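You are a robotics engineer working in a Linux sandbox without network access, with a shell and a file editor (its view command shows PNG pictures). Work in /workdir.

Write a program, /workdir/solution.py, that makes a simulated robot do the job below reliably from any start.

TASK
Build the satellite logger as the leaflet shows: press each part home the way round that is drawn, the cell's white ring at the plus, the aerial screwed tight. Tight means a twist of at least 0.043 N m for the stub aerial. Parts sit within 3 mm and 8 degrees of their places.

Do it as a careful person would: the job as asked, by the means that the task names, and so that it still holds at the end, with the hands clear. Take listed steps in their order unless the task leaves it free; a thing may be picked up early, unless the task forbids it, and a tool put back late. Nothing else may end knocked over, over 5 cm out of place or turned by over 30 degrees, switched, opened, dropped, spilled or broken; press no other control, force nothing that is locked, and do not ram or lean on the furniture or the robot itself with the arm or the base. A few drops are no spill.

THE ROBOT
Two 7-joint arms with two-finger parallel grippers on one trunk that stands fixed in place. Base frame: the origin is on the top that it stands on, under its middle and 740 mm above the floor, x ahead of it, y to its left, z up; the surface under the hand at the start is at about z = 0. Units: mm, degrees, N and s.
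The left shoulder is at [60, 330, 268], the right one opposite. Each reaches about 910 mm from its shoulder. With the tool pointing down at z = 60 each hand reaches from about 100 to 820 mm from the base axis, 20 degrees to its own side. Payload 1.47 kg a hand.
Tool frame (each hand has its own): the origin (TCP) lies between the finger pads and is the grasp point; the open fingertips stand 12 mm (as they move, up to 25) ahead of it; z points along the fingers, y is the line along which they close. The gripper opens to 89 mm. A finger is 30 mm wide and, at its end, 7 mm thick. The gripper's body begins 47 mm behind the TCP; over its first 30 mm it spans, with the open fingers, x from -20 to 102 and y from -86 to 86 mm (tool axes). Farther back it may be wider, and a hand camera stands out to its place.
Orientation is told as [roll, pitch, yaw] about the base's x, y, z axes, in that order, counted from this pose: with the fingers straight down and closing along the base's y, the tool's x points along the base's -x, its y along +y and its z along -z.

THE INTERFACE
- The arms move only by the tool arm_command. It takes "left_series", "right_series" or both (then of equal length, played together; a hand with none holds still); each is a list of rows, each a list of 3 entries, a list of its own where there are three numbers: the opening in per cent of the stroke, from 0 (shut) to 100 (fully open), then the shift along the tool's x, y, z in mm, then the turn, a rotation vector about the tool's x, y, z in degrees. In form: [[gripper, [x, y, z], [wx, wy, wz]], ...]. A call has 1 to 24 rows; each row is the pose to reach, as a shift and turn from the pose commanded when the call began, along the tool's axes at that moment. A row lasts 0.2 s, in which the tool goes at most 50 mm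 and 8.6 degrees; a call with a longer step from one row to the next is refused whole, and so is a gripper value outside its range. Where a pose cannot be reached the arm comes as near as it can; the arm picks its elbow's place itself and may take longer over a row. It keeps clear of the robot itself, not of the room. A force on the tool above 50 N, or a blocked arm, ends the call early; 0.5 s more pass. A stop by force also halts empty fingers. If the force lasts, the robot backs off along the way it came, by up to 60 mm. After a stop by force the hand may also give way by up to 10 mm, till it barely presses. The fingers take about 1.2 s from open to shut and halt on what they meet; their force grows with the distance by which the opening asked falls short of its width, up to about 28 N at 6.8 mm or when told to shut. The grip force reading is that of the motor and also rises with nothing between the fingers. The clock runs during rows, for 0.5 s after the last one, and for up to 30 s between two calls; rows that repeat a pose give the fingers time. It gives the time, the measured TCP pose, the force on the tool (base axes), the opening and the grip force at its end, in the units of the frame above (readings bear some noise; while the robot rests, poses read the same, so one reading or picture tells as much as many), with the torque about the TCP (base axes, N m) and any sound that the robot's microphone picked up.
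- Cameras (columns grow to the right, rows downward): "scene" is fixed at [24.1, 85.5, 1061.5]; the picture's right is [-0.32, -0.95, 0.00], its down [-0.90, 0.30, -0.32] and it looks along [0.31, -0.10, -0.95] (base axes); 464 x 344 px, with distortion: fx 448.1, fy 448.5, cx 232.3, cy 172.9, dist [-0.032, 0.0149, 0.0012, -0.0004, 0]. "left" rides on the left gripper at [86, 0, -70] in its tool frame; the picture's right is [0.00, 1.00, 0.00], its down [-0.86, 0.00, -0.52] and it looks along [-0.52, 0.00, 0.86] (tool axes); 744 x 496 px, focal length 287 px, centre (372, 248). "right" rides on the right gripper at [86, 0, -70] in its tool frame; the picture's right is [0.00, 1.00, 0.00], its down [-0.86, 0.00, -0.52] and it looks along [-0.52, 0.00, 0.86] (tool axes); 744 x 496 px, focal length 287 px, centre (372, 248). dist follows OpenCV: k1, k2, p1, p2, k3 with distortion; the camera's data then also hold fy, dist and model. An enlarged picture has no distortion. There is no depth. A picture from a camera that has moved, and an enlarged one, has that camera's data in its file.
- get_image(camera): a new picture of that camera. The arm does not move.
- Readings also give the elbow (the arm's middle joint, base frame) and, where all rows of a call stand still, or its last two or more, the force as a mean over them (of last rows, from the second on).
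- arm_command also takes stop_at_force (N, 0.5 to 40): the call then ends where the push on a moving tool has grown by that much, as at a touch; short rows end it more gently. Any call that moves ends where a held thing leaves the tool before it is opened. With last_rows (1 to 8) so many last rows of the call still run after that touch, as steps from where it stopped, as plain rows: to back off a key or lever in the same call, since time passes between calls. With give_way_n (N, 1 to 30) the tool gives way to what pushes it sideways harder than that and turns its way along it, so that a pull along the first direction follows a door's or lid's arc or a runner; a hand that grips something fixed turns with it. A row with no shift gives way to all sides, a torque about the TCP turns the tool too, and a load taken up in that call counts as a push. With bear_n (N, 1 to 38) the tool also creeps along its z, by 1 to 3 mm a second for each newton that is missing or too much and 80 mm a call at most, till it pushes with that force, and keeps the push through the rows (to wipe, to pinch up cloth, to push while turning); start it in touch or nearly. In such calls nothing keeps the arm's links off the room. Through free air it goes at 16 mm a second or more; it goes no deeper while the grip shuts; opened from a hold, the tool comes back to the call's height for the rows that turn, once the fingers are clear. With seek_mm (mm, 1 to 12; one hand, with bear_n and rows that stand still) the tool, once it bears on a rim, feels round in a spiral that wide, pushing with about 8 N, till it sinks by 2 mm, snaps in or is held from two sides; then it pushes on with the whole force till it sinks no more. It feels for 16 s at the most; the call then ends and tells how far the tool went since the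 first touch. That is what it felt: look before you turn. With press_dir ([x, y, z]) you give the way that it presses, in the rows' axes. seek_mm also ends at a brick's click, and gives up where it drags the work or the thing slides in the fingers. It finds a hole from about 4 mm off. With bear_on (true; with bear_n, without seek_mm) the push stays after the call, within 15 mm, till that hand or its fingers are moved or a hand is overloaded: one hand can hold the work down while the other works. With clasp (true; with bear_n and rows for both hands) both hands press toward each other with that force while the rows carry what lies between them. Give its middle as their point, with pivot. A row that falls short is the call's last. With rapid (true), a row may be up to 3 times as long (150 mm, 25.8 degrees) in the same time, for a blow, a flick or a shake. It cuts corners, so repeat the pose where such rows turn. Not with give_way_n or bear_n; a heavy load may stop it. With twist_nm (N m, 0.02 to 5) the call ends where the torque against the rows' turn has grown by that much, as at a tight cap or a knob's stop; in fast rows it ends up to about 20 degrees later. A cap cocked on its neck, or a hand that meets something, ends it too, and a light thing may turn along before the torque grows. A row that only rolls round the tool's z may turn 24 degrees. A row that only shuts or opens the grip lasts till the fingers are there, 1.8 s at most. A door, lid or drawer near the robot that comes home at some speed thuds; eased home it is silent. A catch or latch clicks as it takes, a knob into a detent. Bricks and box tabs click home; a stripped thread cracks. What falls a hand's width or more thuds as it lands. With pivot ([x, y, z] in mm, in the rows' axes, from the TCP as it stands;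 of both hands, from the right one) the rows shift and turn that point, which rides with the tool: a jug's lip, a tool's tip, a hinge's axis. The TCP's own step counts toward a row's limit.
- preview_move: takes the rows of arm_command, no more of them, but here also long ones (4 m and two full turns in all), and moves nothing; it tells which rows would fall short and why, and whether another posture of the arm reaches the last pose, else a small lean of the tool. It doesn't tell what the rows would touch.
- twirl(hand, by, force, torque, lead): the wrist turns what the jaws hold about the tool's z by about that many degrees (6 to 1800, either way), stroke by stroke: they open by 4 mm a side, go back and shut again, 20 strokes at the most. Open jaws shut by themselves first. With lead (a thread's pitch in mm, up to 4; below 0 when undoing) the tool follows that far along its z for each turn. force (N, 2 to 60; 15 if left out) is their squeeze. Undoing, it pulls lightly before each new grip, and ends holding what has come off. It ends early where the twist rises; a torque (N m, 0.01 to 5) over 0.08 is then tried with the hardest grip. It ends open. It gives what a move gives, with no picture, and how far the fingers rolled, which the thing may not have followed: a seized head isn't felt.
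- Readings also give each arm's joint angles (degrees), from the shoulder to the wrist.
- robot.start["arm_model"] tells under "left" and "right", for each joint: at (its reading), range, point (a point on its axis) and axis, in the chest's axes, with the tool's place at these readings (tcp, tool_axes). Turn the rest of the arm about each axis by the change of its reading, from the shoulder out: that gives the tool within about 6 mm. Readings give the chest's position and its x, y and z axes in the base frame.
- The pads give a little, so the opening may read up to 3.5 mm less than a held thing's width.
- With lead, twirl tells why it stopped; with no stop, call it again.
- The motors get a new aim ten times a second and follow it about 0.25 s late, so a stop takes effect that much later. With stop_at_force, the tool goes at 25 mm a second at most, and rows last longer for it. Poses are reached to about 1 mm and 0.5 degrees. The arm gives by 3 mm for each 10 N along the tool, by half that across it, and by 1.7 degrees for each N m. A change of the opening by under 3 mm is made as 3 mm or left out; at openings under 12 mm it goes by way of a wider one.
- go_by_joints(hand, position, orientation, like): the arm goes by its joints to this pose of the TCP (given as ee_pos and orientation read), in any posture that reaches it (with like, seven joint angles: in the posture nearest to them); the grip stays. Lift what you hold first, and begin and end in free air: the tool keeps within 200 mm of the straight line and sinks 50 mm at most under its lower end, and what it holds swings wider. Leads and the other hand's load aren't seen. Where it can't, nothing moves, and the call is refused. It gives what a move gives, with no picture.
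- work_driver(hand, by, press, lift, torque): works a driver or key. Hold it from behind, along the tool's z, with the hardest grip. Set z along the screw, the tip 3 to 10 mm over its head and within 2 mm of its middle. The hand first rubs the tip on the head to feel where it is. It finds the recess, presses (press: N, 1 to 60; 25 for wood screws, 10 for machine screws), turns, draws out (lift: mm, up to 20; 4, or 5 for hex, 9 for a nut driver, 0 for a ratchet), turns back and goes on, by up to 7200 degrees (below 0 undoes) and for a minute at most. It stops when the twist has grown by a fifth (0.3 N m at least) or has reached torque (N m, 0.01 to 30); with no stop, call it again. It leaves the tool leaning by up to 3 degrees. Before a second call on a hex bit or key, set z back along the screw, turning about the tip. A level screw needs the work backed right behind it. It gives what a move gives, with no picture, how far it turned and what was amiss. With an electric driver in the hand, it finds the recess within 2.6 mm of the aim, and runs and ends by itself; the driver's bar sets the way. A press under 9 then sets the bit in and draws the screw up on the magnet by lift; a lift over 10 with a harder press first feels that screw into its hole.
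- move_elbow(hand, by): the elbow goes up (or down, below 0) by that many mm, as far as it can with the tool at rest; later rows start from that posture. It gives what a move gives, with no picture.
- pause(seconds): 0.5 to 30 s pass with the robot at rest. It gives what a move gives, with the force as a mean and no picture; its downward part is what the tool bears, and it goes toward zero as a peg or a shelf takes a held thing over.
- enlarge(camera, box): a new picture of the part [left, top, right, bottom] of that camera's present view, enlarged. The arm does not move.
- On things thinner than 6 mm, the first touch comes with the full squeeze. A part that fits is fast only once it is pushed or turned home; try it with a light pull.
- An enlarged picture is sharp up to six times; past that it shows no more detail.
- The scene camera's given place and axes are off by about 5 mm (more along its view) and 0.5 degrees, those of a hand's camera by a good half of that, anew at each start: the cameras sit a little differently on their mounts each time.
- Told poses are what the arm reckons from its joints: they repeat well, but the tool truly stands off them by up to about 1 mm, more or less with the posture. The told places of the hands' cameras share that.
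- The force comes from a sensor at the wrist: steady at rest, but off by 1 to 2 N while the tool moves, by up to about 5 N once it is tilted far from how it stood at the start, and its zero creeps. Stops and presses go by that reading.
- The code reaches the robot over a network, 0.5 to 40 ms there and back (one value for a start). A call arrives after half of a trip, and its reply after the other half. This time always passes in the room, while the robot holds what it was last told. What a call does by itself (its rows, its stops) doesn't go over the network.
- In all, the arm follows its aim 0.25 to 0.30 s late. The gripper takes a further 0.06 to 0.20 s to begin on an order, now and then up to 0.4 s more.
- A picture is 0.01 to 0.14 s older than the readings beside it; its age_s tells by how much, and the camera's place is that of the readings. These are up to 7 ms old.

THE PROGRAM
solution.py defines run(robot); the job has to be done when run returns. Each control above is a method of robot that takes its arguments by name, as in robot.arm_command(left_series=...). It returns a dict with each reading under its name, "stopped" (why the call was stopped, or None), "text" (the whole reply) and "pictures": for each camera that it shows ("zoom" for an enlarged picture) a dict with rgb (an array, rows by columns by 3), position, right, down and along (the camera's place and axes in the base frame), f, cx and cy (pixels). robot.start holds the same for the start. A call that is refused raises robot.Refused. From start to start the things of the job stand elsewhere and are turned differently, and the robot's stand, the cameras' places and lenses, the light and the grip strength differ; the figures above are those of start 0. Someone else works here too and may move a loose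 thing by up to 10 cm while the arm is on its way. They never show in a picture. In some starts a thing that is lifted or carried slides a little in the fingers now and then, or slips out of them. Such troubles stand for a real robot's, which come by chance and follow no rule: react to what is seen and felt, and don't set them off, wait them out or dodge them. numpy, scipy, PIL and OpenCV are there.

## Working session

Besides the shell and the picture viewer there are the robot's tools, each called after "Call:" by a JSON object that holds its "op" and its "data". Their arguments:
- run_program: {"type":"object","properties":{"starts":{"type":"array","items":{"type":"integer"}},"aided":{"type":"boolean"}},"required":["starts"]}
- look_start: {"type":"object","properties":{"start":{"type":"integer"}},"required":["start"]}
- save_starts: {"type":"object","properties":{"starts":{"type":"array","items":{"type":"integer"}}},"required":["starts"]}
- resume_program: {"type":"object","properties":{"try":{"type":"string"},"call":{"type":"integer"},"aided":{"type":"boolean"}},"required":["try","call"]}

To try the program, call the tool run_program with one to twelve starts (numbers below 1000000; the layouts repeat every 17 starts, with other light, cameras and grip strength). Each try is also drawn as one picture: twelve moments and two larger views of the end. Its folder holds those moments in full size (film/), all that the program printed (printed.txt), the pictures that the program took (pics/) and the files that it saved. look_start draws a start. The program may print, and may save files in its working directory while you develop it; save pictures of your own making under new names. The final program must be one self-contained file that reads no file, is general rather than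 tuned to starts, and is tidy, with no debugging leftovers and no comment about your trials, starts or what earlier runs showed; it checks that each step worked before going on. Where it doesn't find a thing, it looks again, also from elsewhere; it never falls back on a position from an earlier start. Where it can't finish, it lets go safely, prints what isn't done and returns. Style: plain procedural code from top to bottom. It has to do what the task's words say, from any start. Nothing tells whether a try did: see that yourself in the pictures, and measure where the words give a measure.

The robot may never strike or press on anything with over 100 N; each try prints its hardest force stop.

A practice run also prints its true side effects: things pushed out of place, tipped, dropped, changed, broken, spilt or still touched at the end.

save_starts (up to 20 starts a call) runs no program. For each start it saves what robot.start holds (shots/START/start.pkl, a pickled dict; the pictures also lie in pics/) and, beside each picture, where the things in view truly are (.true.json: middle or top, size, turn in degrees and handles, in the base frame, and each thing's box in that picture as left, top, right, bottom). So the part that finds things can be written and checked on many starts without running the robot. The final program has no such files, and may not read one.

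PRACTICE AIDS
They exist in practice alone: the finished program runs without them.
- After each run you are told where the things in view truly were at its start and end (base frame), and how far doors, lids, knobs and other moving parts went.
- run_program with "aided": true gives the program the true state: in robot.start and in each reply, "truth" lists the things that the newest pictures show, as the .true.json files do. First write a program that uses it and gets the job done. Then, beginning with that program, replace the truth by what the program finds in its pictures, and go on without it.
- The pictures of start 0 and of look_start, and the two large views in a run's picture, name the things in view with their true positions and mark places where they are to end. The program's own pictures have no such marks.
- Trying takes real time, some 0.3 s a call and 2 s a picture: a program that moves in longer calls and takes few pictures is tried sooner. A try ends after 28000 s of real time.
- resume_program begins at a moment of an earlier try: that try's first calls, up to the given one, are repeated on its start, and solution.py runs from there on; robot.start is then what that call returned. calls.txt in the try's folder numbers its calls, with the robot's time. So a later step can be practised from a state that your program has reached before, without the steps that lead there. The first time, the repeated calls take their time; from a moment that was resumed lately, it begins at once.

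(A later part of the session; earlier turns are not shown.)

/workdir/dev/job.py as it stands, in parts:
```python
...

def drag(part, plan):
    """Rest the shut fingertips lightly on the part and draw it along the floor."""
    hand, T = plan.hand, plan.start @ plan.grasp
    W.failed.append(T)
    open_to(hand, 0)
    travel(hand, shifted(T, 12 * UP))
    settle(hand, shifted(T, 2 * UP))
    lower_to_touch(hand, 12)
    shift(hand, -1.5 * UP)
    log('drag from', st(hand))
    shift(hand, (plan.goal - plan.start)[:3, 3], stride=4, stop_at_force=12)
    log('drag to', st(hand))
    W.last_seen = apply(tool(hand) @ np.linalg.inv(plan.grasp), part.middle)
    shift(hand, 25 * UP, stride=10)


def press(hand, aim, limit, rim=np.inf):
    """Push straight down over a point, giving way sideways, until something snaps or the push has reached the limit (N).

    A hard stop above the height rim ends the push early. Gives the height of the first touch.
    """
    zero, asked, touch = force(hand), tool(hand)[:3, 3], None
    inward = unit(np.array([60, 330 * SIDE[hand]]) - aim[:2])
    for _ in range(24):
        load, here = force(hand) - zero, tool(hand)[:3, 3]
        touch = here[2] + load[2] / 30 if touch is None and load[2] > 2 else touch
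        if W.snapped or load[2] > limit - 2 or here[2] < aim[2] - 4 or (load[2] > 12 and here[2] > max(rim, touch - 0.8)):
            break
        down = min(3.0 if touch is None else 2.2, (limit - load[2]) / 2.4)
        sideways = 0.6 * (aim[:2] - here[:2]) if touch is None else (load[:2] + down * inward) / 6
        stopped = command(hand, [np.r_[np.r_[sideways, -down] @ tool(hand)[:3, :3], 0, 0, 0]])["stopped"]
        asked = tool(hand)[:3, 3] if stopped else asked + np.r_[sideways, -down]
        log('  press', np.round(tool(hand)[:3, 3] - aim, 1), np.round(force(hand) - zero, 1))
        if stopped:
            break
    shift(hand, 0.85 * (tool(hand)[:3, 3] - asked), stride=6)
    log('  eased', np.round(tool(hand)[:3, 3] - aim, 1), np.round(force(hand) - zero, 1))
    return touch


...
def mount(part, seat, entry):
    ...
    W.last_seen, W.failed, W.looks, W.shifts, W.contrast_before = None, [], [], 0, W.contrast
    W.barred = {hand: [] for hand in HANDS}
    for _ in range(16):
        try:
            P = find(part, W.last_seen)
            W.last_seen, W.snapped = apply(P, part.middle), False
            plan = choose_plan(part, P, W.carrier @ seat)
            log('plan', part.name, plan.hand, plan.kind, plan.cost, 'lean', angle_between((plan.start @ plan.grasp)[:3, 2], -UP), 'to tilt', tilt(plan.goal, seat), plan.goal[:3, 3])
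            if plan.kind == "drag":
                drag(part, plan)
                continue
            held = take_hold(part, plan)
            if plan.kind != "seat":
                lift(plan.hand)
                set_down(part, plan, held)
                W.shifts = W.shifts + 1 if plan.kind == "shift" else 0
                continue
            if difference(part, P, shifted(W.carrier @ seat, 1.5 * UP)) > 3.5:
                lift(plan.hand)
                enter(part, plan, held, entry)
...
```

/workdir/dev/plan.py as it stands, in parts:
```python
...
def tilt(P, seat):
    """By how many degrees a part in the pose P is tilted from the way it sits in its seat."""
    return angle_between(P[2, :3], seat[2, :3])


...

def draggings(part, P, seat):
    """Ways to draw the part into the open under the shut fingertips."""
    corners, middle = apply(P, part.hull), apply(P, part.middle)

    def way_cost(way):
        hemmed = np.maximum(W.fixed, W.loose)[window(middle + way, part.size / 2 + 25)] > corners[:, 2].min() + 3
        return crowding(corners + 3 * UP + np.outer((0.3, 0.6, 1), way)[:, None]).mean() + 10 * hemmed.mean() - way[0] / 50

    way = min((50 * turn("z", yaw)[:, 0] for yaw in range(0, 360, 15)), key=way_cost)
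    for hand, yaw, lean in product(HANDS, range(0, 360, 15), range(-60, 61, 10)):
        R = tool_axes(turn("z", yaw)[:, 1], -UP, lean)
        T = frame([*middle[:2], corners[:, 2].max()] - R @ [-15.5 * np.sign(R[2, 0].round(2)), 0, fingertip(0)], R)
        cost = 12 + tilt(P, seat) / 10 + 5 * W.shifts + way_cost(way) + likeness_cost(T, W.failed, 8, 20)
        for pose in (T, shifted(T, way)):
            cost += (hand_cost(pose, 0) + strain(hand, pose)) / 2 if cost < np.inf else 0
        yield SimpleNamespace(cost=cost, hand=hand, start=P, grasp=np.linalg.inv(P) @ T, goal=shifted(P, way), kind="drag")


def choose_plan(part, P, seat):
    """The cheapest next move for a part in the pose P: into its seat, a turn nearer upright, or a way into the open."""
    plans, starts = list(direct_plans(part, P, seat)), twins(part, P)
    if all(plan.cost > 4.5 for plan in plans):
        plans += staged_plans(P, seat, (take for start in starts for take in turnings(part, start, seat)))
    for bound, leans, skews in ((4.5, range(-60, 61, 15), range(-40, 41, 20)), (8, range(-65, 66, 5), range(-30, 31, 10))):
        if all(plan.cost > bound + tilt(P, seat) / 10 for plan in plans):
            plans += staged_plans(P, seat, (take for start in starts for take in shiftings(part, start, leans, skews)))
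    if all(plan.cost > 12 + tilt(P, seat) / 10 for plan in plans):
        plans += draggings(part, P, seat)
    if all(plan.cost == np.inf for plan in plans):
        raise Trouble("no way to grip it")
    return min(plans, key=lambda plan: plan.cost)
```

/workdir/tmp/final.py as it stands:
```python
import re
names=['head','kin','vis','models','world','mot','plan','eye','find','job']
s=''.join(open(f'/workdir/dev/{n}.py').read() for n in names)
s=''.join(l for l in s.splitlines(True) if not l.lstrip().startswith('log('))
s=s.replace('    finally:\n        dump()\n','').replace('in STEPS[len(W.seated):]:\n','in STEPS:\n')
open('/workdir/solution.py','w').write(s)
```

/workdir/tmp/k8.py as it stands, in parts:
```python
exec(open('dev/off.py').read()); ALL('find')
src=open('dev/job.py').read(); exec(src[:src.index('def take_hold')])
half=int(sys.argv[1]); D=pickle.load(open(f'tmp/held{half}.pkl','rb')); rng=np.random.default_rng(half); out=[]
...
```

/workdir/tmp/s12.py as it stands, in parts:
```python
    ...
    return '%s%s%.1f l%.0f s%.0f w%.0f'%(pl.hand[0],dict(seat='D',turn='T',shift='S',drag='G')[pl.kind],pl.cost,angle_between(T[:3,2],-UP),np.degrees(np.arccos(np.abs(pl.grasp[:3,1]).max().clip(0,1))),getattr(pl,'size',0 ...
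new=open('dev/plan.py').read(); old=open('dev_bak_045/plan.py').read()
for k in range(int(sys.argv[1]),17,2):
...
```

```bash
cd /workdir; for r in 048_start1033 048_start1012; do echo == $r; grep -E "TEST|drag|plan|inspect|PRINT|DONE|regain|  ! " runs/$r/log.txt | cut -c1-200; done
```

```text
== 048_start1033
[65 150] inspect terminal [ 363.86 -343.74   14.1 ] [ 364.28 -343.8    14.41] evidence 0.77 tilt 90.2
[65 150] TEST DRAG terminal 20.11 [ 367.79 -345.64   14.43] [50.  0.  0.]
[65 150] plan terminal right drag 20.11 lean 10.0 to tilt 90.2 [ 417.79 -345.64   14.43]
[78 176] drag from p [ 353.8 -343.6   47.5] f [-0.7  0.5  6. ] tq [0.03, 0.04, 0.01] w 0.0
[79 177]    ! arm_command stopped in row 4 (right hand): the force on the tool changed by as much as was asked; the commanded pose now l 
[79 177] drag to p [ 359.6 -344.8   47.5] f [-0.3 -1.   4.2] tq [-0.05, 0.03, 0.0] w 0.0
[91 194] inspect terminal [ 370.49 -345.     13.86] [ 364.08 -343.58   14.01] evidence 0.89 tilt 90.67
[91 194] plan terminal right turn 11.23 lean 40.67 to tilt 0.0 [ 381.   -176.99   21.09]
[127 256] inspect terminal [ 381.08 -176.81   24.49] [ 380.8  -177.2    19.29] evidence 0.94 tilt 0.32
[127 256] plan terminal right seat 0.72 lean 0.32 to tilt 0.13 [323.83  47.37  41.53]
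[174 314]    ! arm_command None heard: snap
[178 318] DONE terminal
[192 356] inspect controller [ 70.85 238.58   7.78] [ 68.97 238.09   7.22] evidence 0.74 tilt 1.53
[192 356] TEST DRAG controller 12.83 [ 70.19 238.22   9.13] [ 25.  -43.3   0. ]
[192 356] plan controller left drag 12.83 lean 40.0 to tilt 1.53 [ 95.19 194.92   9.13]
[207 382] drag from p [ 70.9 234.4  38.3] f [-0.8  1.1  8.7] tq [-0.02, -0.05, -0.02] w 0.0
[208 386] drag to p [ 96.1 191.7  36. ] f [-0.4  0.2  0.6] tq [-0.09, -0.08, -0.02] w 0.0
[220 402] inspect controller [ 94.23 195.3    0.63] [ 70.82 233.23   9.95] evidence 0.68 tilt 53.81
[220 402] plan controller left turn 8.2 lean 28.98 to tilt 0.0 [245.8 193.   16.3]
[225 421] PRINT controller: it no longer lies where it was; trying again
[237 437] inspect controller [ 70.82 233.23   9.95] [ 70.04 232.98   7.36] evidence 0.7 tilt 48.38
[237 437] plan controller left turn 10.76 lean 28.39 to tilt 0.0 [245.8 193.   16.3]
[274 493] inspect controller [246.95 192.9   15.92] [246.43 192.07  15.09] evidence 0.78 tilt 0.07
[274 493] plan controller left seat 1.54 lean 0.07 to tilt 0.0 [283.83  63.48  42.1 ]
[287 514] TEST CARRIER
[322 573]    ! arm_command None heard: snap
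[326 576] DONE controller
[340 610] inspect charger [ 247.81 -373.37   16.22] [ 248.64 -373.2    15.97] evidence 0.74 tilt 1.45
[340 610] TEST DRAG charger 13.08 [ 248.9  -373.67   17.05] [-25.   43.3   0. ]
[340 610] plan charger right drag 13.08 lean 20.0 to tilt 1.45 [ 223.9  -330.37   17.05]
[353 632] drag from p [ 243.1 -374.7   46.5] f [-0.8 -0.1  5.9] tq [-0.03, 0.1, 0.0] w 0.0
[354 635] drag to p [ 218.  -331.2   44.3] f [ 0.7 -0.1  0.1] tq [0.03, 0.08, -0.01] w 0.0
[366 653] inspect charger [ 223.74 -329.66   10.06] [ 243.98 -362.75   15.52] evidence 0.73 tilt 39.76
[366 653] plan charger right turn 15.4 lean 15.25 to tilt 0.0 [ 320.93 -305.48   16.3 ]
[404 720] inspect charger [ 321.59 -305.74   17.41] [ 321.84 -305.73   15.74] evidence 0.76 tilt 0.45
[404 720] plan charger right seat 0.68 lean 0.45 to tilt 0.0 [215.01 -99.27  42.1 ]
[434 760]    ! arm_command None heard: snap
[438 763] DONE charger
== 048_start1012
[66 152] inspect terminal [ 245.52 -441.39   15.39] [ 244.83 -441.43   14.26] evidence 0.94 tilt 89.97
[66 152] TEST DRAG terminal 21.04 [ 242.16 -438.5    14.27] [48.3  12.94  0.  ]
[66 152] plan terminal right drag 21.04 lean 40.0 to tilt 89.97 [ 290.45 -425.56   14.27]
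[91 185] drag from p [ 247.2 -437.9   37.9] f [-0.6 -0.1 -0.3] tq [0.03, -0.07, 0.03] w 0.0
[92 188] drag to p [ 295.1 -425.    37.9] f [-0.6 -0.1 -0.3] tq [0.02, -0.07, 0.04] w 0.0
[104 205] inspect terminal [ 292.97 -428.88    2.48] [ 347.55 -457.06   10.26] evidence 0.0 tilt 86.49
[143 288] inspect terminal [ 242. -362.    8.] [ 242.58 -361.84   14.16] evidence 0.93 tilt 89.93
[143 288] plan terminal right shift 15.05 lean 15.04 to tilt 89.93 [ 422.95 -231.18   14.62]
[179 344] inspect terminal [ 424.   -234.82   14.3 ] [ 423.57 -235.54   14.46] evidence 0.94 tilt 89.6
[179 344] plan terminal right turn 7.9 lean 54.6 to tilt 0.0 [ 438.   -117.01   15.5 ]
[214 398] inspect terminal [ 438.04 -117.53   19.57] [ 439.04 -118.69   19.31] evidence 1.02 tilt 0.16
[214 398] plan terminal right seat 0.7 lean 0.16 to tilt 0.18 [374.36  -1.9   41.52]
[243 433]    ! arm_command None heard: snap
[247 436] DONE terminal
[258 460] inspect controller [149.28  25.94   7.6 ] [148.84  27.13   6.39] evidence 0.77 tilt 0.57
[258 460] TEST DRAG controller 12.54 [149.97  26.76   8.33] [  0. -50.   0.]
[258 460] plan controller left drag 12.54 lean 20.0 to tilt 0.57 [149.97 -23.24   8.33]
[277 490] drag from p [143.4  27.1  38.3] f [-2.8  1.3  6.6] tq [0.07, -0.25, -0.02] w 0.0
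[278 494] drag to p [142.6 -22.8  35.9] f [-1.4  0.1  0.5] tq [0.0, -0.23, -0.01] w 0.0
[290 513] inspect controller [148.54 -22.62   1.34] [147.84  21.24   5.9 ] evidence 0.77 tilt 45.87
[290 513] plan controller left turn 6.99 lean 4.13 to tilt 0.0 [386.04 108.4   16.3 ]
[326 565] inspect controller [385.   109.08  14.72] [385.54 108.69  14.39] evidence 0.77 tilt 0.28
[326 565] plan controller left seat 0.99 lean 0.28 to tilt 0.0 [334.51  14.24  42.1 ]
[336 584] TEST CARRIER
[374 645]    ! arm_command None heard: snap
[378 648] DONE controller
[394 685] inspect charger [ 132.76 -155.8     8.11] [ 132.88 -154.78    8.11] evidence 0.86 tilt 0.94
[394 685] TEST DRAG charger 11.86 [ 132.47 -154.46    9.19] [25.  43.3  0. ]
[394 685] plan charger right drag 11.86 lean 20.0 to tilt 0.94 [ 157.47 -111.15    9.19]
[412 710] drag from p [ 129.1 -158.9   37.9] f [-1.2 -2.1  6.5] tq [0.01, 0.02, -0.03] w 0.0
[413 714] drag to p [ 153.7 -116.1   37.9] f [-1.2 -2.9  7. ] tq [0.02, 0.0, -0.04] w 0.0
[426 732] inspect charger [ 158.1  -111.76    3.9 ] [ 158.   -112.59    7.7 ] evidence 0.74 tilt 0.82
[426 732] plan charger right seat 1.02 lean 0.82 to tilt 0.0 [ 265.27 -150.7    42.1 ]
[454 770]    ! arm_command None heard: snap
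[458 773] DONE charger
```

```bash
cd /workdir; cp -r dev dev_bak_048; python3 - <<'E'
import re
p=open('dev/plan.py').read()
a=p.index('def draggings('); b=p.index('def choose_plan(')
p=p[:a]+p[b:]
old='''    if all(plan.cost > 12 + tilt(P, seat) / 10 for plan in plans):
        plans += draggings(part, P, seat)
'''
assert old in p; p=p.replace(old,'')
open('dev/plan.py','w').write(p)
j=open('dev/job.py').read()
a=j.index('def drag('); b=j.index('def press(')
j=j[:a]+j[b:]
old='''            if plan.kind == "drag":
                drag(part, plan)
                continue
'''
assert old in j; j=j.replace(old,'')
open('dev/job.py','w').write(j)
E
grep -n "drag" dev/{head,kin,vis,models,world,mot,plan,eye,find,job}.py; python3 tmp/final.py; python3 tmp/unused.py; wc solution.py; cat dev/mot.py dev/world.py
```

```text
  no doc frame
box shadows {'width'}
carrier_solids shadows {'width'}
module_solids shadows {'width'}
{'snapped': [4, 4], 'floor': [1, 16], 'fixed': [1, 10], 'surveys': [2, 1], 'carrier': [5, 34], 'mat': [3, 16], 'views': [2, 6], 'contrast': [2, 4], 'failed': [2, 2], 'last_seen': [5, 2], 'barred': [2, 3], 'parked': [1, 1], 'readings': [1, 8], 'loose': [1, 13], 'opening': [1, 9], 'active': [2, 11], 'way_back': [1, 2], 'taken': [1, 2], 'gain': [1, 1], 'leaflet': [2, 1], 'guise': [1, 1], 'looks': [1, 3], 'shifts': [2, 2], 'contrast_before': [1, 1], 'robot': [1, 6], 'correction': [1, 3], 'seated': [1, 7], 'calibrated': [1, 2]}
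 1830 12382 92933 solution.py


# ---------------------------------------------------------------- room for the hand and the arm

CRUISE = 130.0
OPEN_PLACES = ((380, 250, 300), (320, 330, 420), (400, 60, 350))
ARM_RADII = np.array([112, 85, 65, 60, 60, 60, 60, 50, 50])
AROUND = np.array([[0, 0, -1]] + [[np.cos(a), np.sin(a), -0.3] for a in np.arange(8) * np.pi / 4])


class Trouble(Exception):
    """A step went wrong in a way that a new attempt may mend."""


class Lost(Exception):
    """The job cannot be finished."""


@cache
def gripper(opening):
    """A model of the fingers, with points on their tips and all over the hand."""
    solids = gripper_solids(opening)
    fingers, body = build(solids[:6], 50), build(solids[4:], 8)
    near = build(solids[:4], 2.5).edges[:, :3]
    fingers.tips = near[near[:, 2] > fingertip(opening) - 12]
    fingers.points = np.vstack([near, body.edges[:, :3], body.faces[:, :3]])
    return fingers


def crowding(points):
    """Cost of where each set of points lies: infinite in fixed things, high in loose ones."""
    index = cells(points)
    room = (points[..., 2] - W.fixed[index]).min(-1)
    sunk = (W.loose[index] - points[..., 2]).clip(0)
    in_loose = np.interp(sunk.max(-1), (0, 10, 100), (0, 6, 16)) + 0.006 * sunk.clip(0, 10).sum(-1)
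    return np.where(room < 0.6, np.inf, np.exp(-room.clip(0) / 0.8)) + in_loose


def limbs(hand, q):
    """The middles of balls that cover the arm from the elbow to the hand, and from its foot to the elbow."""
    T, J, places = forward(hand, q)
    shoulder = places[0] + np.outer([-45, 45], J[3:, 1])
    return (np.vstack([np.linspace(places[3], places[4], 5), apply(T, np.outer((-110, -150, -200, -250), UP))]),
            np.vstack([np.linspace(places[0] * [1, 1, 0], places[0], 8), shoulder, np.linspace(places[0], places[2], 6)]), T)


def other(hand):
    return HANDS[hand == "left"]


def arm_cost(hand, q):
    """Cost of the arm's nearness to the other one; infinite where it touches that, itself or a fixed thing."""
    outer, inner, T = limbs(hand, q)
    others_outer, others_inner, _ = W.parked[other(hand)]
    points, inner = outer[:, None] + ARM_RADII[:, None, None] * AROUND, np.vstack([inner, others_inner])
    apart = min(cdist(np.vstack([outer, T[:3, 3]]), others_outer).min() - 190, cdist(outer, others_inner).min() - 110)
    room = (cdist(apply(T, gripper(40).points[::5]), inner) - np.where(inner[:, 2] > 200, 95, 55)).min()
    off_trunk = np.hypot(outer[:, 0], outer[:, 1]).min() - 128
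    if min(apart, room, off_trunk) < 0 or (points[..., 2] < W.fixed[cells(points)]).any():
        return np.inf
    return 3 * np.exp(-apart / 30) + 1.5 * np.exp(-room / 15) + 3 * np.exp(-off_trunk / 15)


def joint_margins(hand, q):
    low, high = np.transpose(W.robot.start["arm_model"][hand]["range"])
    return np.r_[q - low, high - q]


def strain(hand, T):
    """Cost of the arm's posture at a tool pose; infinite where it is out of reach or touches something."""
    q = posture(hand, T)
    if q is None:
        return np.inf
    margins = np.r_[joint_margins(hand, q), q[3] - 25, abs(q[5]) - 5]
    if margins.min() < 4:
        return np.inf
    cost = np.exp(-margins / 7).sum() + (q[4] / 170) ** 2 + (max(q[1], 0) / 70) ** 2 + (max(abs(q[0] - 10) - 70, 0) / 15) ** 2
    return cost + arm_cost(hand, q) + likeness_cost(T, W.barred[hand], 60, 120)


def likeness_cost(T, poses, reach, lever):
    """Cost of being near poses that have failed; a turn counts by the way that it makes at the lever's end."""
    return sum(3 * np.exp(-np.linalg.norm(step_between(T, pose) * np.repeat([1, lever], 3)) / reach) for pose in poses)


# ---------------------------------------------------------------- moving

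def command(hand, steps, **options):
    rows = [[W.opening[hand] / 0.888, list(step[:3]), list(np.degrees(step[3:]))] for step in steps]
    return call("arm_command", **{hand + "_series": rows}, **options)


def move(hand, T, stride=40.0, **options):
    """Go straight to a tool pose; tells why it stopped, if it did."""
    step = step_between(tool(hand), T)
    count = int(max(np.linalg.norm(step[:3]) / stride, np.degrees(np.linalg.norm(step[3:])) / 7)) + 1
    stopped = command(hand, np.linspace(0, step, count + 1)[1:25], **options)["stopped"]
    return stopped or (move(hand, T, stride, **options) if count > 24 else None)


def shift(hand, by, **options):
    return move(hand, shifted(tool(hand), by), **options)


def settle(hand, T):
    """Go to a tool pose and work off what friction in the joints leaves over."""
    stopped = move(hand, T, stride=3, stop_at_force=10)
    for _ in range(4):
        error = step_between(tool(hand), T)
        if stopped or np.linalg.norm(error * [1, 1, 1, 30, 30, 30]) < 0.4:
            break
        stopped = command(hand, [0.6 * error])["stopped"]
    if stopped or np.linalg.norm(tool(hand)[:3, 3] - T[:3, 3]) > 2.5:
        raise Trouble("the hand did not get to its place")


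def open_to(hand, opening):
    W.opening[hand] = min(opening, 88.8)
    command(hand, np.zeros((2, 6)))


def width(hand):
    return W.readings[hand + "_width"]


def holds(hand):
    return W.opening[hand] == 0 and width(hand) > 4


def force(hand):
    return np.array(W.readings[hand + "_wrist_force"], float)


def hover(hand, T, height):
    """The pose at a height from which the hand gets to T most freely: straight down, along its fingers or inwards."""
    back, outward = -T[:3, 2] * [1, 1, 0], unit((T[:3, 3] - [60, 330 * SIDE[hand], 0]) * [1, 1, 0])
    points = apply(T, gripper(round(W.opening[hand] or 30)).points)
    ways = [aside + max(0, height - T[2, 3]) * UP for aside in (0 * UP, 80 * back, 160 * back, 50 * outward, 100 * outward)]
    return shifted(T, min(ways, key=lambda way: strain(hand, shifted(T, way)) + np.hypot(*way[:2]) / 60
                          + crowding(points + np.outer((0.2, 0.4, 0.7, 1), way)[:, None]).mean()))


def sweep_is_clear(hand, first, last):
    """Whether the hand, with what it may hold, and the arm stay clear on the way between two postures."""
    if joint_margins(hand, last).min() < 0:
        return False
    for q in np.linspace(first, last, int(np.abs(last - first).max() / 6) + 3)[1:-1]:
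        points = apply(forward(hand, q)[0], gripper(round(W.opening[hand] or 30)).points) - 25 * UP
        index = cells(points)
        if (points[:, 2] < np.maximum(W.fixed[index], W.loose[index].clip(45))).any() or arm_cost(hand, q) == np.inf:
            return False
    return True


def swing(hand, first, last):
    """Go by the joints from one posture to another, in halves where the way is long; tells why it stopped."""
    if np.abs(last - first).max() < 110:
        T = forward(hand, last)[0]
        angles = Rotation.from_matrix(T[:3, :3] @ DOWN).as_euler("xyz", degrees=True)
        try:
            reply = call("go_by_joints", hand=hand, position=list(T[:3, 3]), orientation=list(angles), like=list(last))
            return reply["stopped"]
        except W.robot.Refused:
            if np.abs(last - first).max() < 20:
                return "refused"
    return swing(hand, first, (first + last) / 2) or swing(hand, (first + last) / 2, last)


def routes(hand, T):
    """Lists of poses from over the hand to over T: straight across at rising heights, then by way of open places."""
    ends = []
    for height in (CRUISE, 170, 220, 280, 350):
        ends.append([hover(hand, tool(hand), height), hover(hand, T, height)])
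        yield ends[-1]
    for (x, y, z), yaw, (first, _), (_, last) in product(OPEN_PLACES, (180, 90, 270), ends[::2], ends[::2]):
        yield [first, pointing_down([x, y * SIDE[hand], z], yaw), last]


def clear_way(hand, T):
    """The first route to over T on which nothing is in the way, with its postures; None if there is none."""
    for route in routes(hand, T):
        postures = [inverse(hand, route[0], joints(hand))] + [posture(hand, pose) for pose in route[1:]]
        if all(q is not None for q in postures) and all(sweep_is_clear(hand, a, b) for a, b in zip(postures, postures[1:])):
            return route, postures
    return None


def follow(hand, route, postures):
    """Go straight to the first pose of a route, and on by the joints."""
    stopped = np.linalg.norm((route[0] - tool(hand))[:3, 3]) > 5 and move(hand, route[0])
    if stopped or any(swing(hand, first, last) for first, last in zip(postures, postures[1:])):
        raise Trouble("the arm did not get through")


def travel(hand, T):
    """Rise, swing over to above a tool pose, and come down on it. Out of a tight place, first go back the way it came."""
    if hand != W.active:
        park(W.active)
        W.active = hand
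    W.barred[hand].append(T)
    way, way_back = clear_way(hand, T), W.way_back.pop(hand, None)
    if way is None and way_back:
        follow(hand, *way_back)
        way = clear_way(hand, T)
    if way is None:
        raise Trouble("the arm has no way there")
    route, postures = way
    follow(hand, route, postures)
    W.way_back[hand] = route[::-1], postures[::-1]
    if np.linalg.norm((route[-1] - T)[:3, 3]) > 1 and move(hand, T, stop_at_force=10):
        raise Trouble("the hand met something")
    W.barred[hand].pop()


def parking_pose(hand):
    return pointing_down([200, np.clip(480 * SIDE[hand], W.mat[1, 3] - 520, W.mat[1, 3] + 470), 520], 135 * SIDE[hand])


def park(hand):
    travel(hand, parking_pose(hand))


# ---------------------------------------------------------------- the workplace as height maps of 1 mm cells

CORNER = np.array([-250, -950])
CELLS = (1050, 1900)
TALL = 50
# The robot's feet and trunk: x, y, radius and height.
ROBOT_FEET = [(60, 330, 66, 16), (60, 330, 50, 200), (60, -330, 66, 16), (60, -330, 50, 200), (0, 0, 60, 700)]
GRID = np.dstack([*(np.indices(CELLS) + CORNER[:, None, None]), np.zeros(CELLS)]).astype(np.float32)


def cells(points):
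    index = (points[..., :2] - CORNER + 0.5).astype(int)
    return index[..., 0].clip(0, CELLS[0] - 1), index[..., 1].clip(0, CELLS[1] - 1)


def window(place, radius):
    """The cells of a square round a place."""
    low, high = cells(np.asarray(place) - radius), cells(np.asarray(place) + radius)
    return np.s_[low[0]:high[0], low[1]:high[1]]


def grown(image, radius):
    return cv2.dilate(image, cv2.getStructuringElement(cv2.MORPH_ELLIPSE, (2 * radius + 1,) * 2))


def filled(shape, pixels):
    """Mask of the convex outline round some array positions (column, row)."""
    outline = cv2.convexHull(np.round(pixels.clip(-9999, 9999) * 16).astype(np.int32))
    return cv2.fillConvexPoly(np.zeros(shape, np.uint8), outline, 1, shift=4)


def footprint(points, margin):
    """A window of cells, and the mask in it of the outline round the points."""
    area = window(points.mean(0), np.ptp(points[:, :2], axis=0).max() + margin)
    mask = filled(GRID[area].shape[:2], (points - GRID[area][0, 0])[:, 1::-1])
    return area, grown(mask, margin) > 0


def stamp(heights, model, T, margin=0):
    for solid in model.solids:
        corners = apply(T, np.vstack(corners_of(solid)))
        area, mask = footprint(corners, margin)
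        heights[area] = np.maximum(heights[area], mask * corners[:, 2].max())


def map_fixed_things():
    """Heights of the mat, the leaflet, the walls, the shelf, the robot's feet and the carrier with what sits on it."""
    ahead, aside, _ = np.moveaxis(apply(np.linalg.inv(W.mat), GRID), -1, 0)
    W.floor = MAT_TOP * (within_mat(W.mat, GRID) > 0)
    behind, along, _ = np.moveaxis(apply(np.linalg.inv(W.leaflet), GRID), -1, 0)
    heights = np.maximum(W.floor, (behind * 2.25).clip(0, 270) * (np.abs(along) < 235))
    heights[(aside < -670) | (ahead > 390) | ((aside > 565) & (ahead > 45))] = 700
    for x, y, radius, height in ROBOT_FEET:
        heights = np.maximum(heights, height * (np.hypot(GRID[..., 0] - x, GRID[..., 1] - y) < radius))
    W.fixed = heights.astype(np.float32)
    if W.carrier is not None:
        stamp(W.fixed, CARRIER_FOOT, W.carrier, 1)
        area, mask = footprint(apply(W.carrier, CARRIER_FOOT.hull), 1)
        W.floor[area][mask] = BOARD_TOP
        for part, T in [(CARRIER, np.eye(4))] + W.seated:
            stamp(W.fixed, part, W.carrier @ T)


def from_above(view, image, area, height):
    """What an image of the view shows on a level plane, cell by cell; 0 where it shows nothing."""
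    camera = np.array([[view.f, 0, view.centre[0]], [0, view.f, view.centre[1]], [0, 0, 1]]) @ view.pose[:3, :3].T
    homography = camera @ np.c_[[0, 1, 0], [1, 0, 0], GRID[area][0, 0] + height * UP - view.pose[:3, 3]]
    return cv2.warpPerspective(image, homography, GRID[area].shape[1::-1], flags=cv2.INTER_LINEAR | cv2.WARP_INVERSE_MAP)


def silhouette(model, T, view, margin):
    """Mask of the model in the view, grown by a margin (mm)."""
    mask = np.zeros(view.rgb.shape[:2], np.uint8)
    for solid in model.solids:
        mask |= filled(mask.shape, project(view, apply(T, np.vstack(corners_of(solid))))[0])
    return grown(mask, int(margin * view.f / max(project(view, T[:3, 3])[1], 50))) > 0


def carve(views, images, area, levels):
    """Heights up to which two views or more show something (1) and none shows past it (-50)."""
    heights, images = np.zeros(GRID[area].shape[:2], np.float32), np.array(images, np.float32)
    for level, following in zip(levels, levels[1:]):
        votes = sum(from_above(view, image, area, level) for view, image in zip(views, images))
        solid = cv2.morphologyEx((votes > 1.5).astype(np.uint8), cv2.MORPH_OPEN, np.ones((5, 5))) > 0
        heights[solid & ((grown(heights, int(following - level)) == level) | (level < 32))] = following
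    return heights


def known(view, ignored=()):
    """Mask of what says nothing about loose things: the fingers, the carrier, the flat label."""
    things = view.blockers + [(CARRIER_ROUGH, W.carrier), (CARRIER_FOOT, W.carrier), (LABEL, W.mat), *ignored]
    return np.any([silhouette(model, T, view, 1.5) for model, T in things], axis=0)


def map_low_things(views, area, step, ignored=()):
    """Heights of the parts and nests that lie about: space is taken where no view sees the floor through it."""
    images = [np.select([known(view, ignored), likeness(view, "floor") < 0], [0, 1], -50) for view in views]
    heights = np.minimum(carve(views, images, area, np.arange(step, 33, step)), W.floor[area] + 22) * (W.fixed[area] <= MAT_TOP)
    W.loose[area] = np.where(W.loose[area] > TALL, W.loose[area], heights)


def map_cloth(views, area):
    """Heights of a heap of cloth; its black folds say nothing."""
    images = [np.select([known(view) | (likeness(view, "black") > 0), likeness(view, "cloth") > 0], [0, 1], -50)
              for view in views]
    heights = carve(views, images, area, np.arange(16, 160, 10))
    W.loose[area] = heights * (heights > TALL) * (GRID[area][..., 0] > 130) * (W.fixed[area] <= MAT_TOP)
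```

```bash
cd /workdir; cat dev/head.py dev/kin.py dev/eye.py
```

```text
"""Builds the satellite logger in the order of its leaflet.

The hands' cameras survey the table and are calibrated on the carrier board. Each part is then found by
fitting a solid model of it to close views, turned upright or fetched out of a tight place if need be,
measured in the fingers, pressed into its seat by feel and checked there; the aerial is screwed down
until the wrist feels the twist. After a mishap the part is sought anew and the step is taken again.

Poses are 4 x 4 matrices in the base frame, in mm. W holds what the program knows of the workplace.
"""
from contextlib import suppress
from functools import cache, partial
from itertools import product
from types import SimpleNamespace

import cv2
import numpy as np
from scipy.fft import irfft2, next_fast_len, rfft2
from scipy.ndimage import gaussian_filter
from scipy.optimize import least_squares
from scipy.spatial import ConvexHull
from scipy.spatial.distance import cdist
from scipy.spatial.transform import Rotation


# ---------------------------------------------------------------- poses and the arms

HANDS = ("left", "right")
SIDE = {"left": 1, "right": -1}
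W = SimpleNamespace()


def frame(position=(0, 0, 0), rotation=None):
    T = np.eye(4)
    T[:3, 3] = position
    if rotation is not None:
        T[:3, :3] = rotation
    return T


def turn(axis, degrees):
    """Rotation matrix about "x", "y" or "z"."""
    return Rotation.from_euler(axis, degrees, degrees=True).as_matrix()


def apply(T, points):
    return np.asarray(points, float) @ T[:3, :3].T + T[:3, 3]


def shifted(T, by):
    return frame(T[:3, 3] + by, T[:3, :3])


def about(point, R):
    """The turn by R about a point."""
    return frame(point - R @ point, R)


def nudge(T, step):
    """T moved in its own axes by three shifts (mm) and a rotation vector (rad)."""
    return T @ frame(step[:3], Rotation.from_rotvec(step[3:]).as_matrix())


def step_between(A, B):
    D = np.linalg.inv(A) @ B
    return np.r_[D[:3, 3], Rotation.from_matrix(D[:3, :3]).as_rotvec()]


def angle_between(a, b):
    return np.degrees(np.arctan2(np.linalg.norm(np.cross(a, b)), np.dot(a, b)))


UP = np.array([0.0, 0.0, 1.0])
DOWN = np.diag([-1.0, 1.0, -1.0])


def pointing_down(position, yaw):
    return frame(position, turn("z", yaw) @ DOWN)


def call(name, **arguments):
    """Use one of the robot's controls; keep its readings and note a snap that it heard."""
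    reply = getattr(W.robot, name)(**arguments)
    W.readings.update(reply)
    W.snapped |= "snap" in reply["text"]
    return reply


def tool(hand):
    angles = W.readings[hand + "_orientation"]
    return frame(W.readings[hand + "_ee_pos"], turn("xyz", angles) @ DOWN)


def joints(hand):
    return np.array(W.readings[hand + "_joint angles"], float)


def forward(hand, q):
    """Tool pose, Jacobian and the joints' places at these joint angles."""
    model = W.robot.start["arm_model"][hand]
    T = frame(W.robot.start["chest position"])
    points, axes = [], []
    for point, axis, change in zip(model["point"], model["axis"], np.radians(q - model["at"])):
        points.append(apply(T, point))
        axes.append(T[:3, :3] @ axis)
        T = T @ about(point, cv2.Rodrigues(np.array(axis) / np.linalg.norm(axis) * change)[0])
    u, _, vt = np.linalg.svd(np.array(model["tool_axes"]).T)
    T = T @ frame(model["tcp"], u @ vt)
    return T, np.hstack([np.cross(axes, T[:3, 3] - points), axes]).T, np.array(points)


def inverse(hand, T, q):
    """Joint angles for a tool pose with the elbow up, found from q; None if out of reach."""
    q = np.array(q, float)
    scale = np.array([1, 1, 1, 300, 300, 300])
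    for _ in range(40):
        now, J, _ = forward(hand, q)
        spin = cv2.Rodrigues(T[:3, :3] @ now[:3, :3].T)[0].ravel()
        error = np.r_[np.r_[T[:3, 3] - now[:3, 3], spin] * scale, -np.radians(q[2]) * 300]
        if np.linalg.norm(error) < 0.5:
            return q
        J = np.vstack([J * scale[:, None], np.eye(7)[2] * 300])
        step = np.degrees(np.linalg.solve(J.T @ J + 100 * np.eye(7), J.T @ error))
        q += step * min(1, 25 / np.abs(step).max())
    return None


def bearing(hand, position):
    return np.degrees(np.arctan2(position[1] - 330 * SIDE[hand], position[0] - 60))


def posture(hand, T):
    """The natural joint angles for a tool pose; None if out of reach."""
    azimuth = bearing(hand, T[:3, 3])
    level = Rotation.align_vectors([[0, 0, -1]], [T[:3, 2]])[0].as_matrix() @ T[:3, 0]
    wrist = SIDE[hand] * (np.degrees(np.arctan2(level[1], level[0])) - azimuth)
    q = inverse(hand, T, [-SIDE[hand] * azimuth, 0, 0, 120, 0, 60, wrist])
    if q is not None:
        q[6] = (q[6] + 180) % 360 - 180
    return q


# ---------------------------------------------------------------- looking

CAMERA = frame([86, 0, -70], np.array([[0, -0.8562, -0.5166], [1, 0, 0], [0, -0.5166, 0.8562]]))
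FOCAL, PICTURE = 287.3, np.array([744, 496])


def take_picture(hand, point=None, radius=None):
    """A picture of the hand's camera, enlarged round a point if one is given, with the hand's pose and fingers."""
    if point is None:
        picture = call("get_image", camera=hand)["pictures"][hand]
    else:
        local = apply(np.linalg.inv(tool(hand) @ CAMERA @ W.correction[hand]), point)
        half = np.clip(radius * FOCAL / local[2], 42, 248) * np.array([1.5, 1])
        low = np.clip(PICTURE / 2 + FOCAL * local[:2] / local[2] - half, 0, PICTURE - 2 * half)
        picture = call("enlarge", camera=hand, box=np.r_[low, low + 2 * half].astype(int).tolist())["pictures"]["zoom"]
    return dict(picture, hand=hand, fingers=(gripper(round(width(hand))), tool(hand)))


def picture_from(hand, T, point=None, radius=None):
    """A picture from a tool pose, with empty fingers opened out of the way."""
    travel(hand, T)
    if width(hand) < 85 and not holds(hand):
        open_to(hand, 89)
    return take_picture(hand, point, radius)


def view_of(picture):
    hand = picture["hand"]
    return make_view(picture, W.correction[hand], W.gain[hand], W.mat, [picture["fingers"]])


def look(hand, point, radius):
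    return view_of(take_picture(hand, point, radius))


def viewpoint(point, yaw, offset):
    """Tool pose, fingers down, that puts a point at an offset from the camera along the tool's axes."""
    R = turn("z", yaw) @ DOWN
    return frame(point - R @ (CAMERA[:3, 3] + offset), R)


def view_cost(hand, T, point):
    """Cost of a viewpoint: the arm's strain, and what stands in the hand's way or in the line of sight."""
    sight = np.linspace(point + 10 * UP, apply(T, CAMERA[:3, 3]), 40)
    index = cells(sight)
    hiding = (W.fixed[index] > sight[:, 2]) | (W.loose[index] > sight[:, 2].clip(point[2] + 55))
    cost = 2 * hiding.any() + 15 * hiding.mean() + 3 * hand_cost(shifted(T, [12, 0, -22]), 89)
    return cost + strain(hand, T) if cost < np.inf else cost


def look_closely(point, radius):
    """Three enlarged views of a place from different sides; each time from other sides than the last."""
    options, best = [], (np.inf,)
    yaws, heights, aheads, asides = range(0, 360, 30), (200, 260, 330), (0, -0.25), (0, -0.35, 0.35, -0.6, 0.6)
    earlier = [side for place, side in W.looks if np.linalg.norm(point - place) < 25]
    for hand, yaw, height, ahead, aside in product(HANDS, yaws, heights, aheads, asides):
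        offsets = height * (np.array([[-0.09, -0.4, 1], [-0.47, 0, 1], [-0.09, 0.4, 1]]) + [ahead, aside, 0])
        repeats = sum(abs((yaw - side + 180) % 360 - 180) < 70 for side in earlier)
        turning = angle_between(tool(hand)[:3, 0], -turn("z", yaw)[:, 0]) / 900 + 0.3 * (hand != W.active)
        options.append((height / 150 - 2 * ahead + 1.5 * abs(aside) + 0.6 * repeats + turning, hand, yaw, offsets))
    for cost, hand, yaw, offsets in sorted(options, key=lambda option: option[0]):
        poses = [viewpoint(point, yaw, offset) for offset in offsets]
        for T in poses:
            cost += view_cost(hand, T, point) / 3 if cost < best[0] else 0
        if cost < best[0]:
            best = cost, hand, yaw, poses
    if best[0] == np.inf:
        raise Trouble("no hand can look at it")
    _, hand, yaw, poses = best
    W.looks.append((point, yaw))
    return [view_of(picture_from(hand, T, point, radius)) for T in poses]


# ---------------------------------------------------------------- the workplace

def find_mat(views):
    """The mat's rough pose. What is not blue counts little against it, since an arm may stand in between."""
    for view in views:
        view.maps["mat"] = likeness(view, "mat").clip(-0.15)
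    return search(MAT, views, np.array([330.0, 0, 0]), (0,), [turn("z", yaw) for yaw in range(-16, 17, 2)], 5, 260)[0][1]


def survey_pictures():
    """Pictures of the whole table, each half by the hand on its side; each time from other places than the last."""
    pictures, (height, offset) = [], ((240, 0), (275, 45), (215, -45))[W.surveys % 3]
    W.surveys += 1
    for hand in (W.active, other(W.active)):
        for ahead, aside in ((400, 120), (400, 370), (270, 370), (250, 120)):
            place = [ahead + abs(offset) / 2, W.mat[1, 3] + SIDE[hand] * aside + offset, height]
            poses = [pointing_down(place, yaw) for yaw in (180, 150, 210, 120, 240)]
            pictures += [picture_from(hand, T) for T in [T for T in poses if strain(hand, T) + hand_cost(T, 89) < 3][:1]]
    return pictures


def nearest_views(views, point, count):
    """The views that see a point from nearest by, past the fingers."""
    able = [view for view in views
            if inside(view, project(view, point)[0], 15) and not blocked(view, point[None], view.blockers)[0]]
    return sorted(able, key=lambda view: np.linalg.norm(view.pose[:3, 3] - point))[:count]


def find_carrier(views):
    """The carrier's rough pose; once it is known, it is taken to have turned by less than a right angle since."""
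    middle = shifted(W.mat, (BOARD_TOP - 1.6) * UP)[:3, 3]
    turns = [R for R in (turn("z", yaw) for yaw in range(0, 360, 5)) if W.carrier is None or R[:, 0] @ W.carrier[:3, 0] > 0]
    views = nearest_views(views, middle, 3)
    score, T = search(CARRIER_ROUGH, views, middle, (0,), turns, 3, 190)[0]
    if score < 6000:
        raise Trouble("the carrier board is not in sight")
    return polish(CARRIER_ROUGH, T, views, (2, 2, 0, 0, 0, 2))


def alignments(view):
    """The carrier's pose as it is known, and the few shifts of it that lay its white print best on the view's bright lines."""
    grey, scale = view.rgb.astype(np.float32).mean(2), view.f / project(view, W.carrier[:3, 3])[1]
    lines = cv2.GaussianBlur((grey - cv2.GaussianBlur(grey, (0, 0), 2 * scale)).clip(0, 40), (0, 0), 0.7 * scale)
    marks = CARRIER.faces[(CARRIER.colours[CARRIER.faces[:, 7].astype(int)] == "silk") & (CARRIER.faces[:, 5] > 0), :3]
    shifts = np.array(list(product(range(-11, 12), range(-11, 12), np.arange(-6, 7, 1.5))))
    pixels = project(view, apply(W.carrier, marks) + shifts[:, None])[0]
    scores = (sample(lines, pixels) * inside(view, pixels)).sum(1)
    yield W.carrier
    for _ in range(6):
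        best = shifts[scores.argmax()]
        scores[np.linalg.norm(np.cross(shifts - best, view.pose[:3, 2]), axis=1) < 2.5] = -np.inf
        yield shifted(W.carrier, best)


def fit_carrier(view, freedom, blockers=()):
    """The carrier's pose as one view shows it, and the share of its outlines that lie on edges."""
    blockers = [*blockers, *((part, W.carrier @ seat) for part, seat in W.seated)]
    return max((refine(CARRIER, start, [view], (2, 2, 1.5, 1, 0.6, 0.6), freedom, blockers=blockers)
                for start in alignments(view)), key=lambda result: result[1])


def calibrate(hand):
    """Correct the place of a hand's camera, and the carrier's pose, from three views of the carrier."""
    middle, views = W.carrier[:3, 3], []
    for yaw in (90, 180, 270):
        travel(hand, viewpoint(middle, bearing(hand, middle) + SIDE[hand] * yaw, [-55, 0, 205]))
        views.append(look(hand, middle, 120))
    seen = [fit_carrier(view, (5, 5, 5, 2, 2, 2))[0] for view in views]

    def errors(values):
        correction, carrier = nudge(np.eye(4), values[:6]), nudge(W.carrier, values[6:])
        gaps = [step_between(carrier, view.told @ correction @ np.linalg.inv(view.pose) @ T) for view, T in zip(views, seen)]
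        return np.r_[np.ravel(gaps * np.array([4, 4, 4, 400, 400, 400])), values[:6] / [2.5, 2.5, 6, 0.005, 0.005, 0.005],
                     (carrier[2, 3] - BOARD_TOP) / 0.3, carrier[2, :2] / 0.003]

    for reaches in ((2, 2, 1.5, 1, 1, 0.6), (1.5, 1, 1, 0.6)):
        seen, shares = zip(*(refine(CARRIER, T, [view], reaches, (5, 5, 5, 2, 2, 2)) for view, T in zip(views, seen)))
        values = least_squares(errors, np.zeros(12), loss="cauchy", f_scale=2).x
        correction, carrier = nudge(np.eye(4), values[:6]), nudge(W.carrier, values[6:])
        seen = [view.pose @ np.linalg.inv(view.told @ correction) @ carrier for view in views]
    if min(shares) < max(0.35, 0.7 * max(shares)):
        raise Trouble("the carrier board does not show clearly")
    W.correction[hand], W.carrier = correction, carrier
    W.calibrated.append(hand)


def sight_carrier(view, blockers):
    """Note the carrier's pose as one view shows it; tells whether it is about where it was."""
    T, share = fit_carrier(view, (2, 2, 0.7, 0.1, 0.1, 1), blockers)
    log('carrier', sb(W.carrier, T), share)
    if share > 0.42:
        ray = view.pose[:3, 2] / view.pose[2, 2]
        W.carrier = frame(T[:3, 3] + ray * (BOARD_TOP - T[2, 3]), turn("z", np.degrees(np.arctan2(T[1, 0], T[0, 0]))))
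    return share > 0.42


def regain_carrier(hand):
    """Find the carrier anew and calibrate on it again, with one hand, which may hold a part meanwhile."""
    middle = W.carrier[:3, 3]
    above = viewpoint(middle, bearing(hand, middle) + 90 * SIDE[hand], [-80, 0, 290])
    W.carrier = find_carrier([view_of(picture_from(hand, above))])
    calibrate(hand)
    map_fixed_things()


def find_leaflet(views):
    """The pose of the middle of the leaflet's foot, by the nearest long, dark line behind the mat."""
    area = window(apply(W.mat, [180, 0, 0]), 380)
    lines = 0
    for view in views:
        grey = view.rgb.astype(np.float32).mean(2)
        darkness = cv2.GaussianBlur(grey, (0, 0), 2) - cv2.GaussianBlur(grey, (0, 0), 0.7)
        lines += from_above(view, darkness.clip(-6, 6), area, 0)
    trials = np.array(list(product(range(159, 205), range(-120, 121, 20), np.arange(-4, 4.1, 0.5))))
    poses = [W.mat @ frame([ahead, aside, 0], turn("z", yaw)) for ahead, aside, yaw in trials]
    points = np.array([apply(T, np.outer(np.arange(-205, 206, 5), [0, 1, 0])) for T in poses]) - GRID[area][0, 0]
    strengths = sample(lines, points[..., 1::-1]).mean(1)
    return poses[np.argmax(strengths / strengths.max() - 0.02 * trials[:, 0])]


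def survey():
    """Look over the table and map it anew; the first time, also calibrate the cameras."""
    pictures, W.views, W.taken = survey_pictures(), [], []
    if W.carrier is None:
        W.gain = {hand: white_balance([picture["rgb"] for picture in pictures if picture["hand"] == hand]) for hand in HANDS}
        W.mat = find_mat([view_of(picture) for picture in pictures])
    seen = find_carrier([view_of(picture) for picture in pictures])
    if W.carrier is None or np.linalg.norm(step_between(W.carrier, seen) * [1, 1, 0, 0, 0, 120]) > 7:
        W.carrier = seen
    map_fixed_things()
    for hand in (W.active, other(W.active)):
        if hand not in W.calibrated:
            calibrate(hand)
    W.mat = refine(MAT, W.mat, [view_of(picture) for picture in pictures], (16, 12, 8, 5, 3, 2), (30, 30, 0.01, 0.01, 0.01, 5),
                   blockers=[(CARRIER_FOOT, W.carrier)])[0]
    W.views = [view_of(picture) for picture in pictures]
    if W.contrast is None:
        W.leaflet = find_leaflet(W.views)
    map_fixed_things()
    W.contrast = blended(lambda view, area: over_floor(view, contrast(view), area, 7))
    map_cloth(W.views, window(W.mat[:3, 3], 620))
    map_low_things(W.views, window(W.mat[:3, 3], 620), 4)
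    for place in sightings(PARTS["aerial"], False)[:1]:
        W.loose[window(place, 8)] = place[2] + 32
    log('survey', W.mat[:3, 3], W.carrier[:3, 3], W.leaflet[:3, 3])
```

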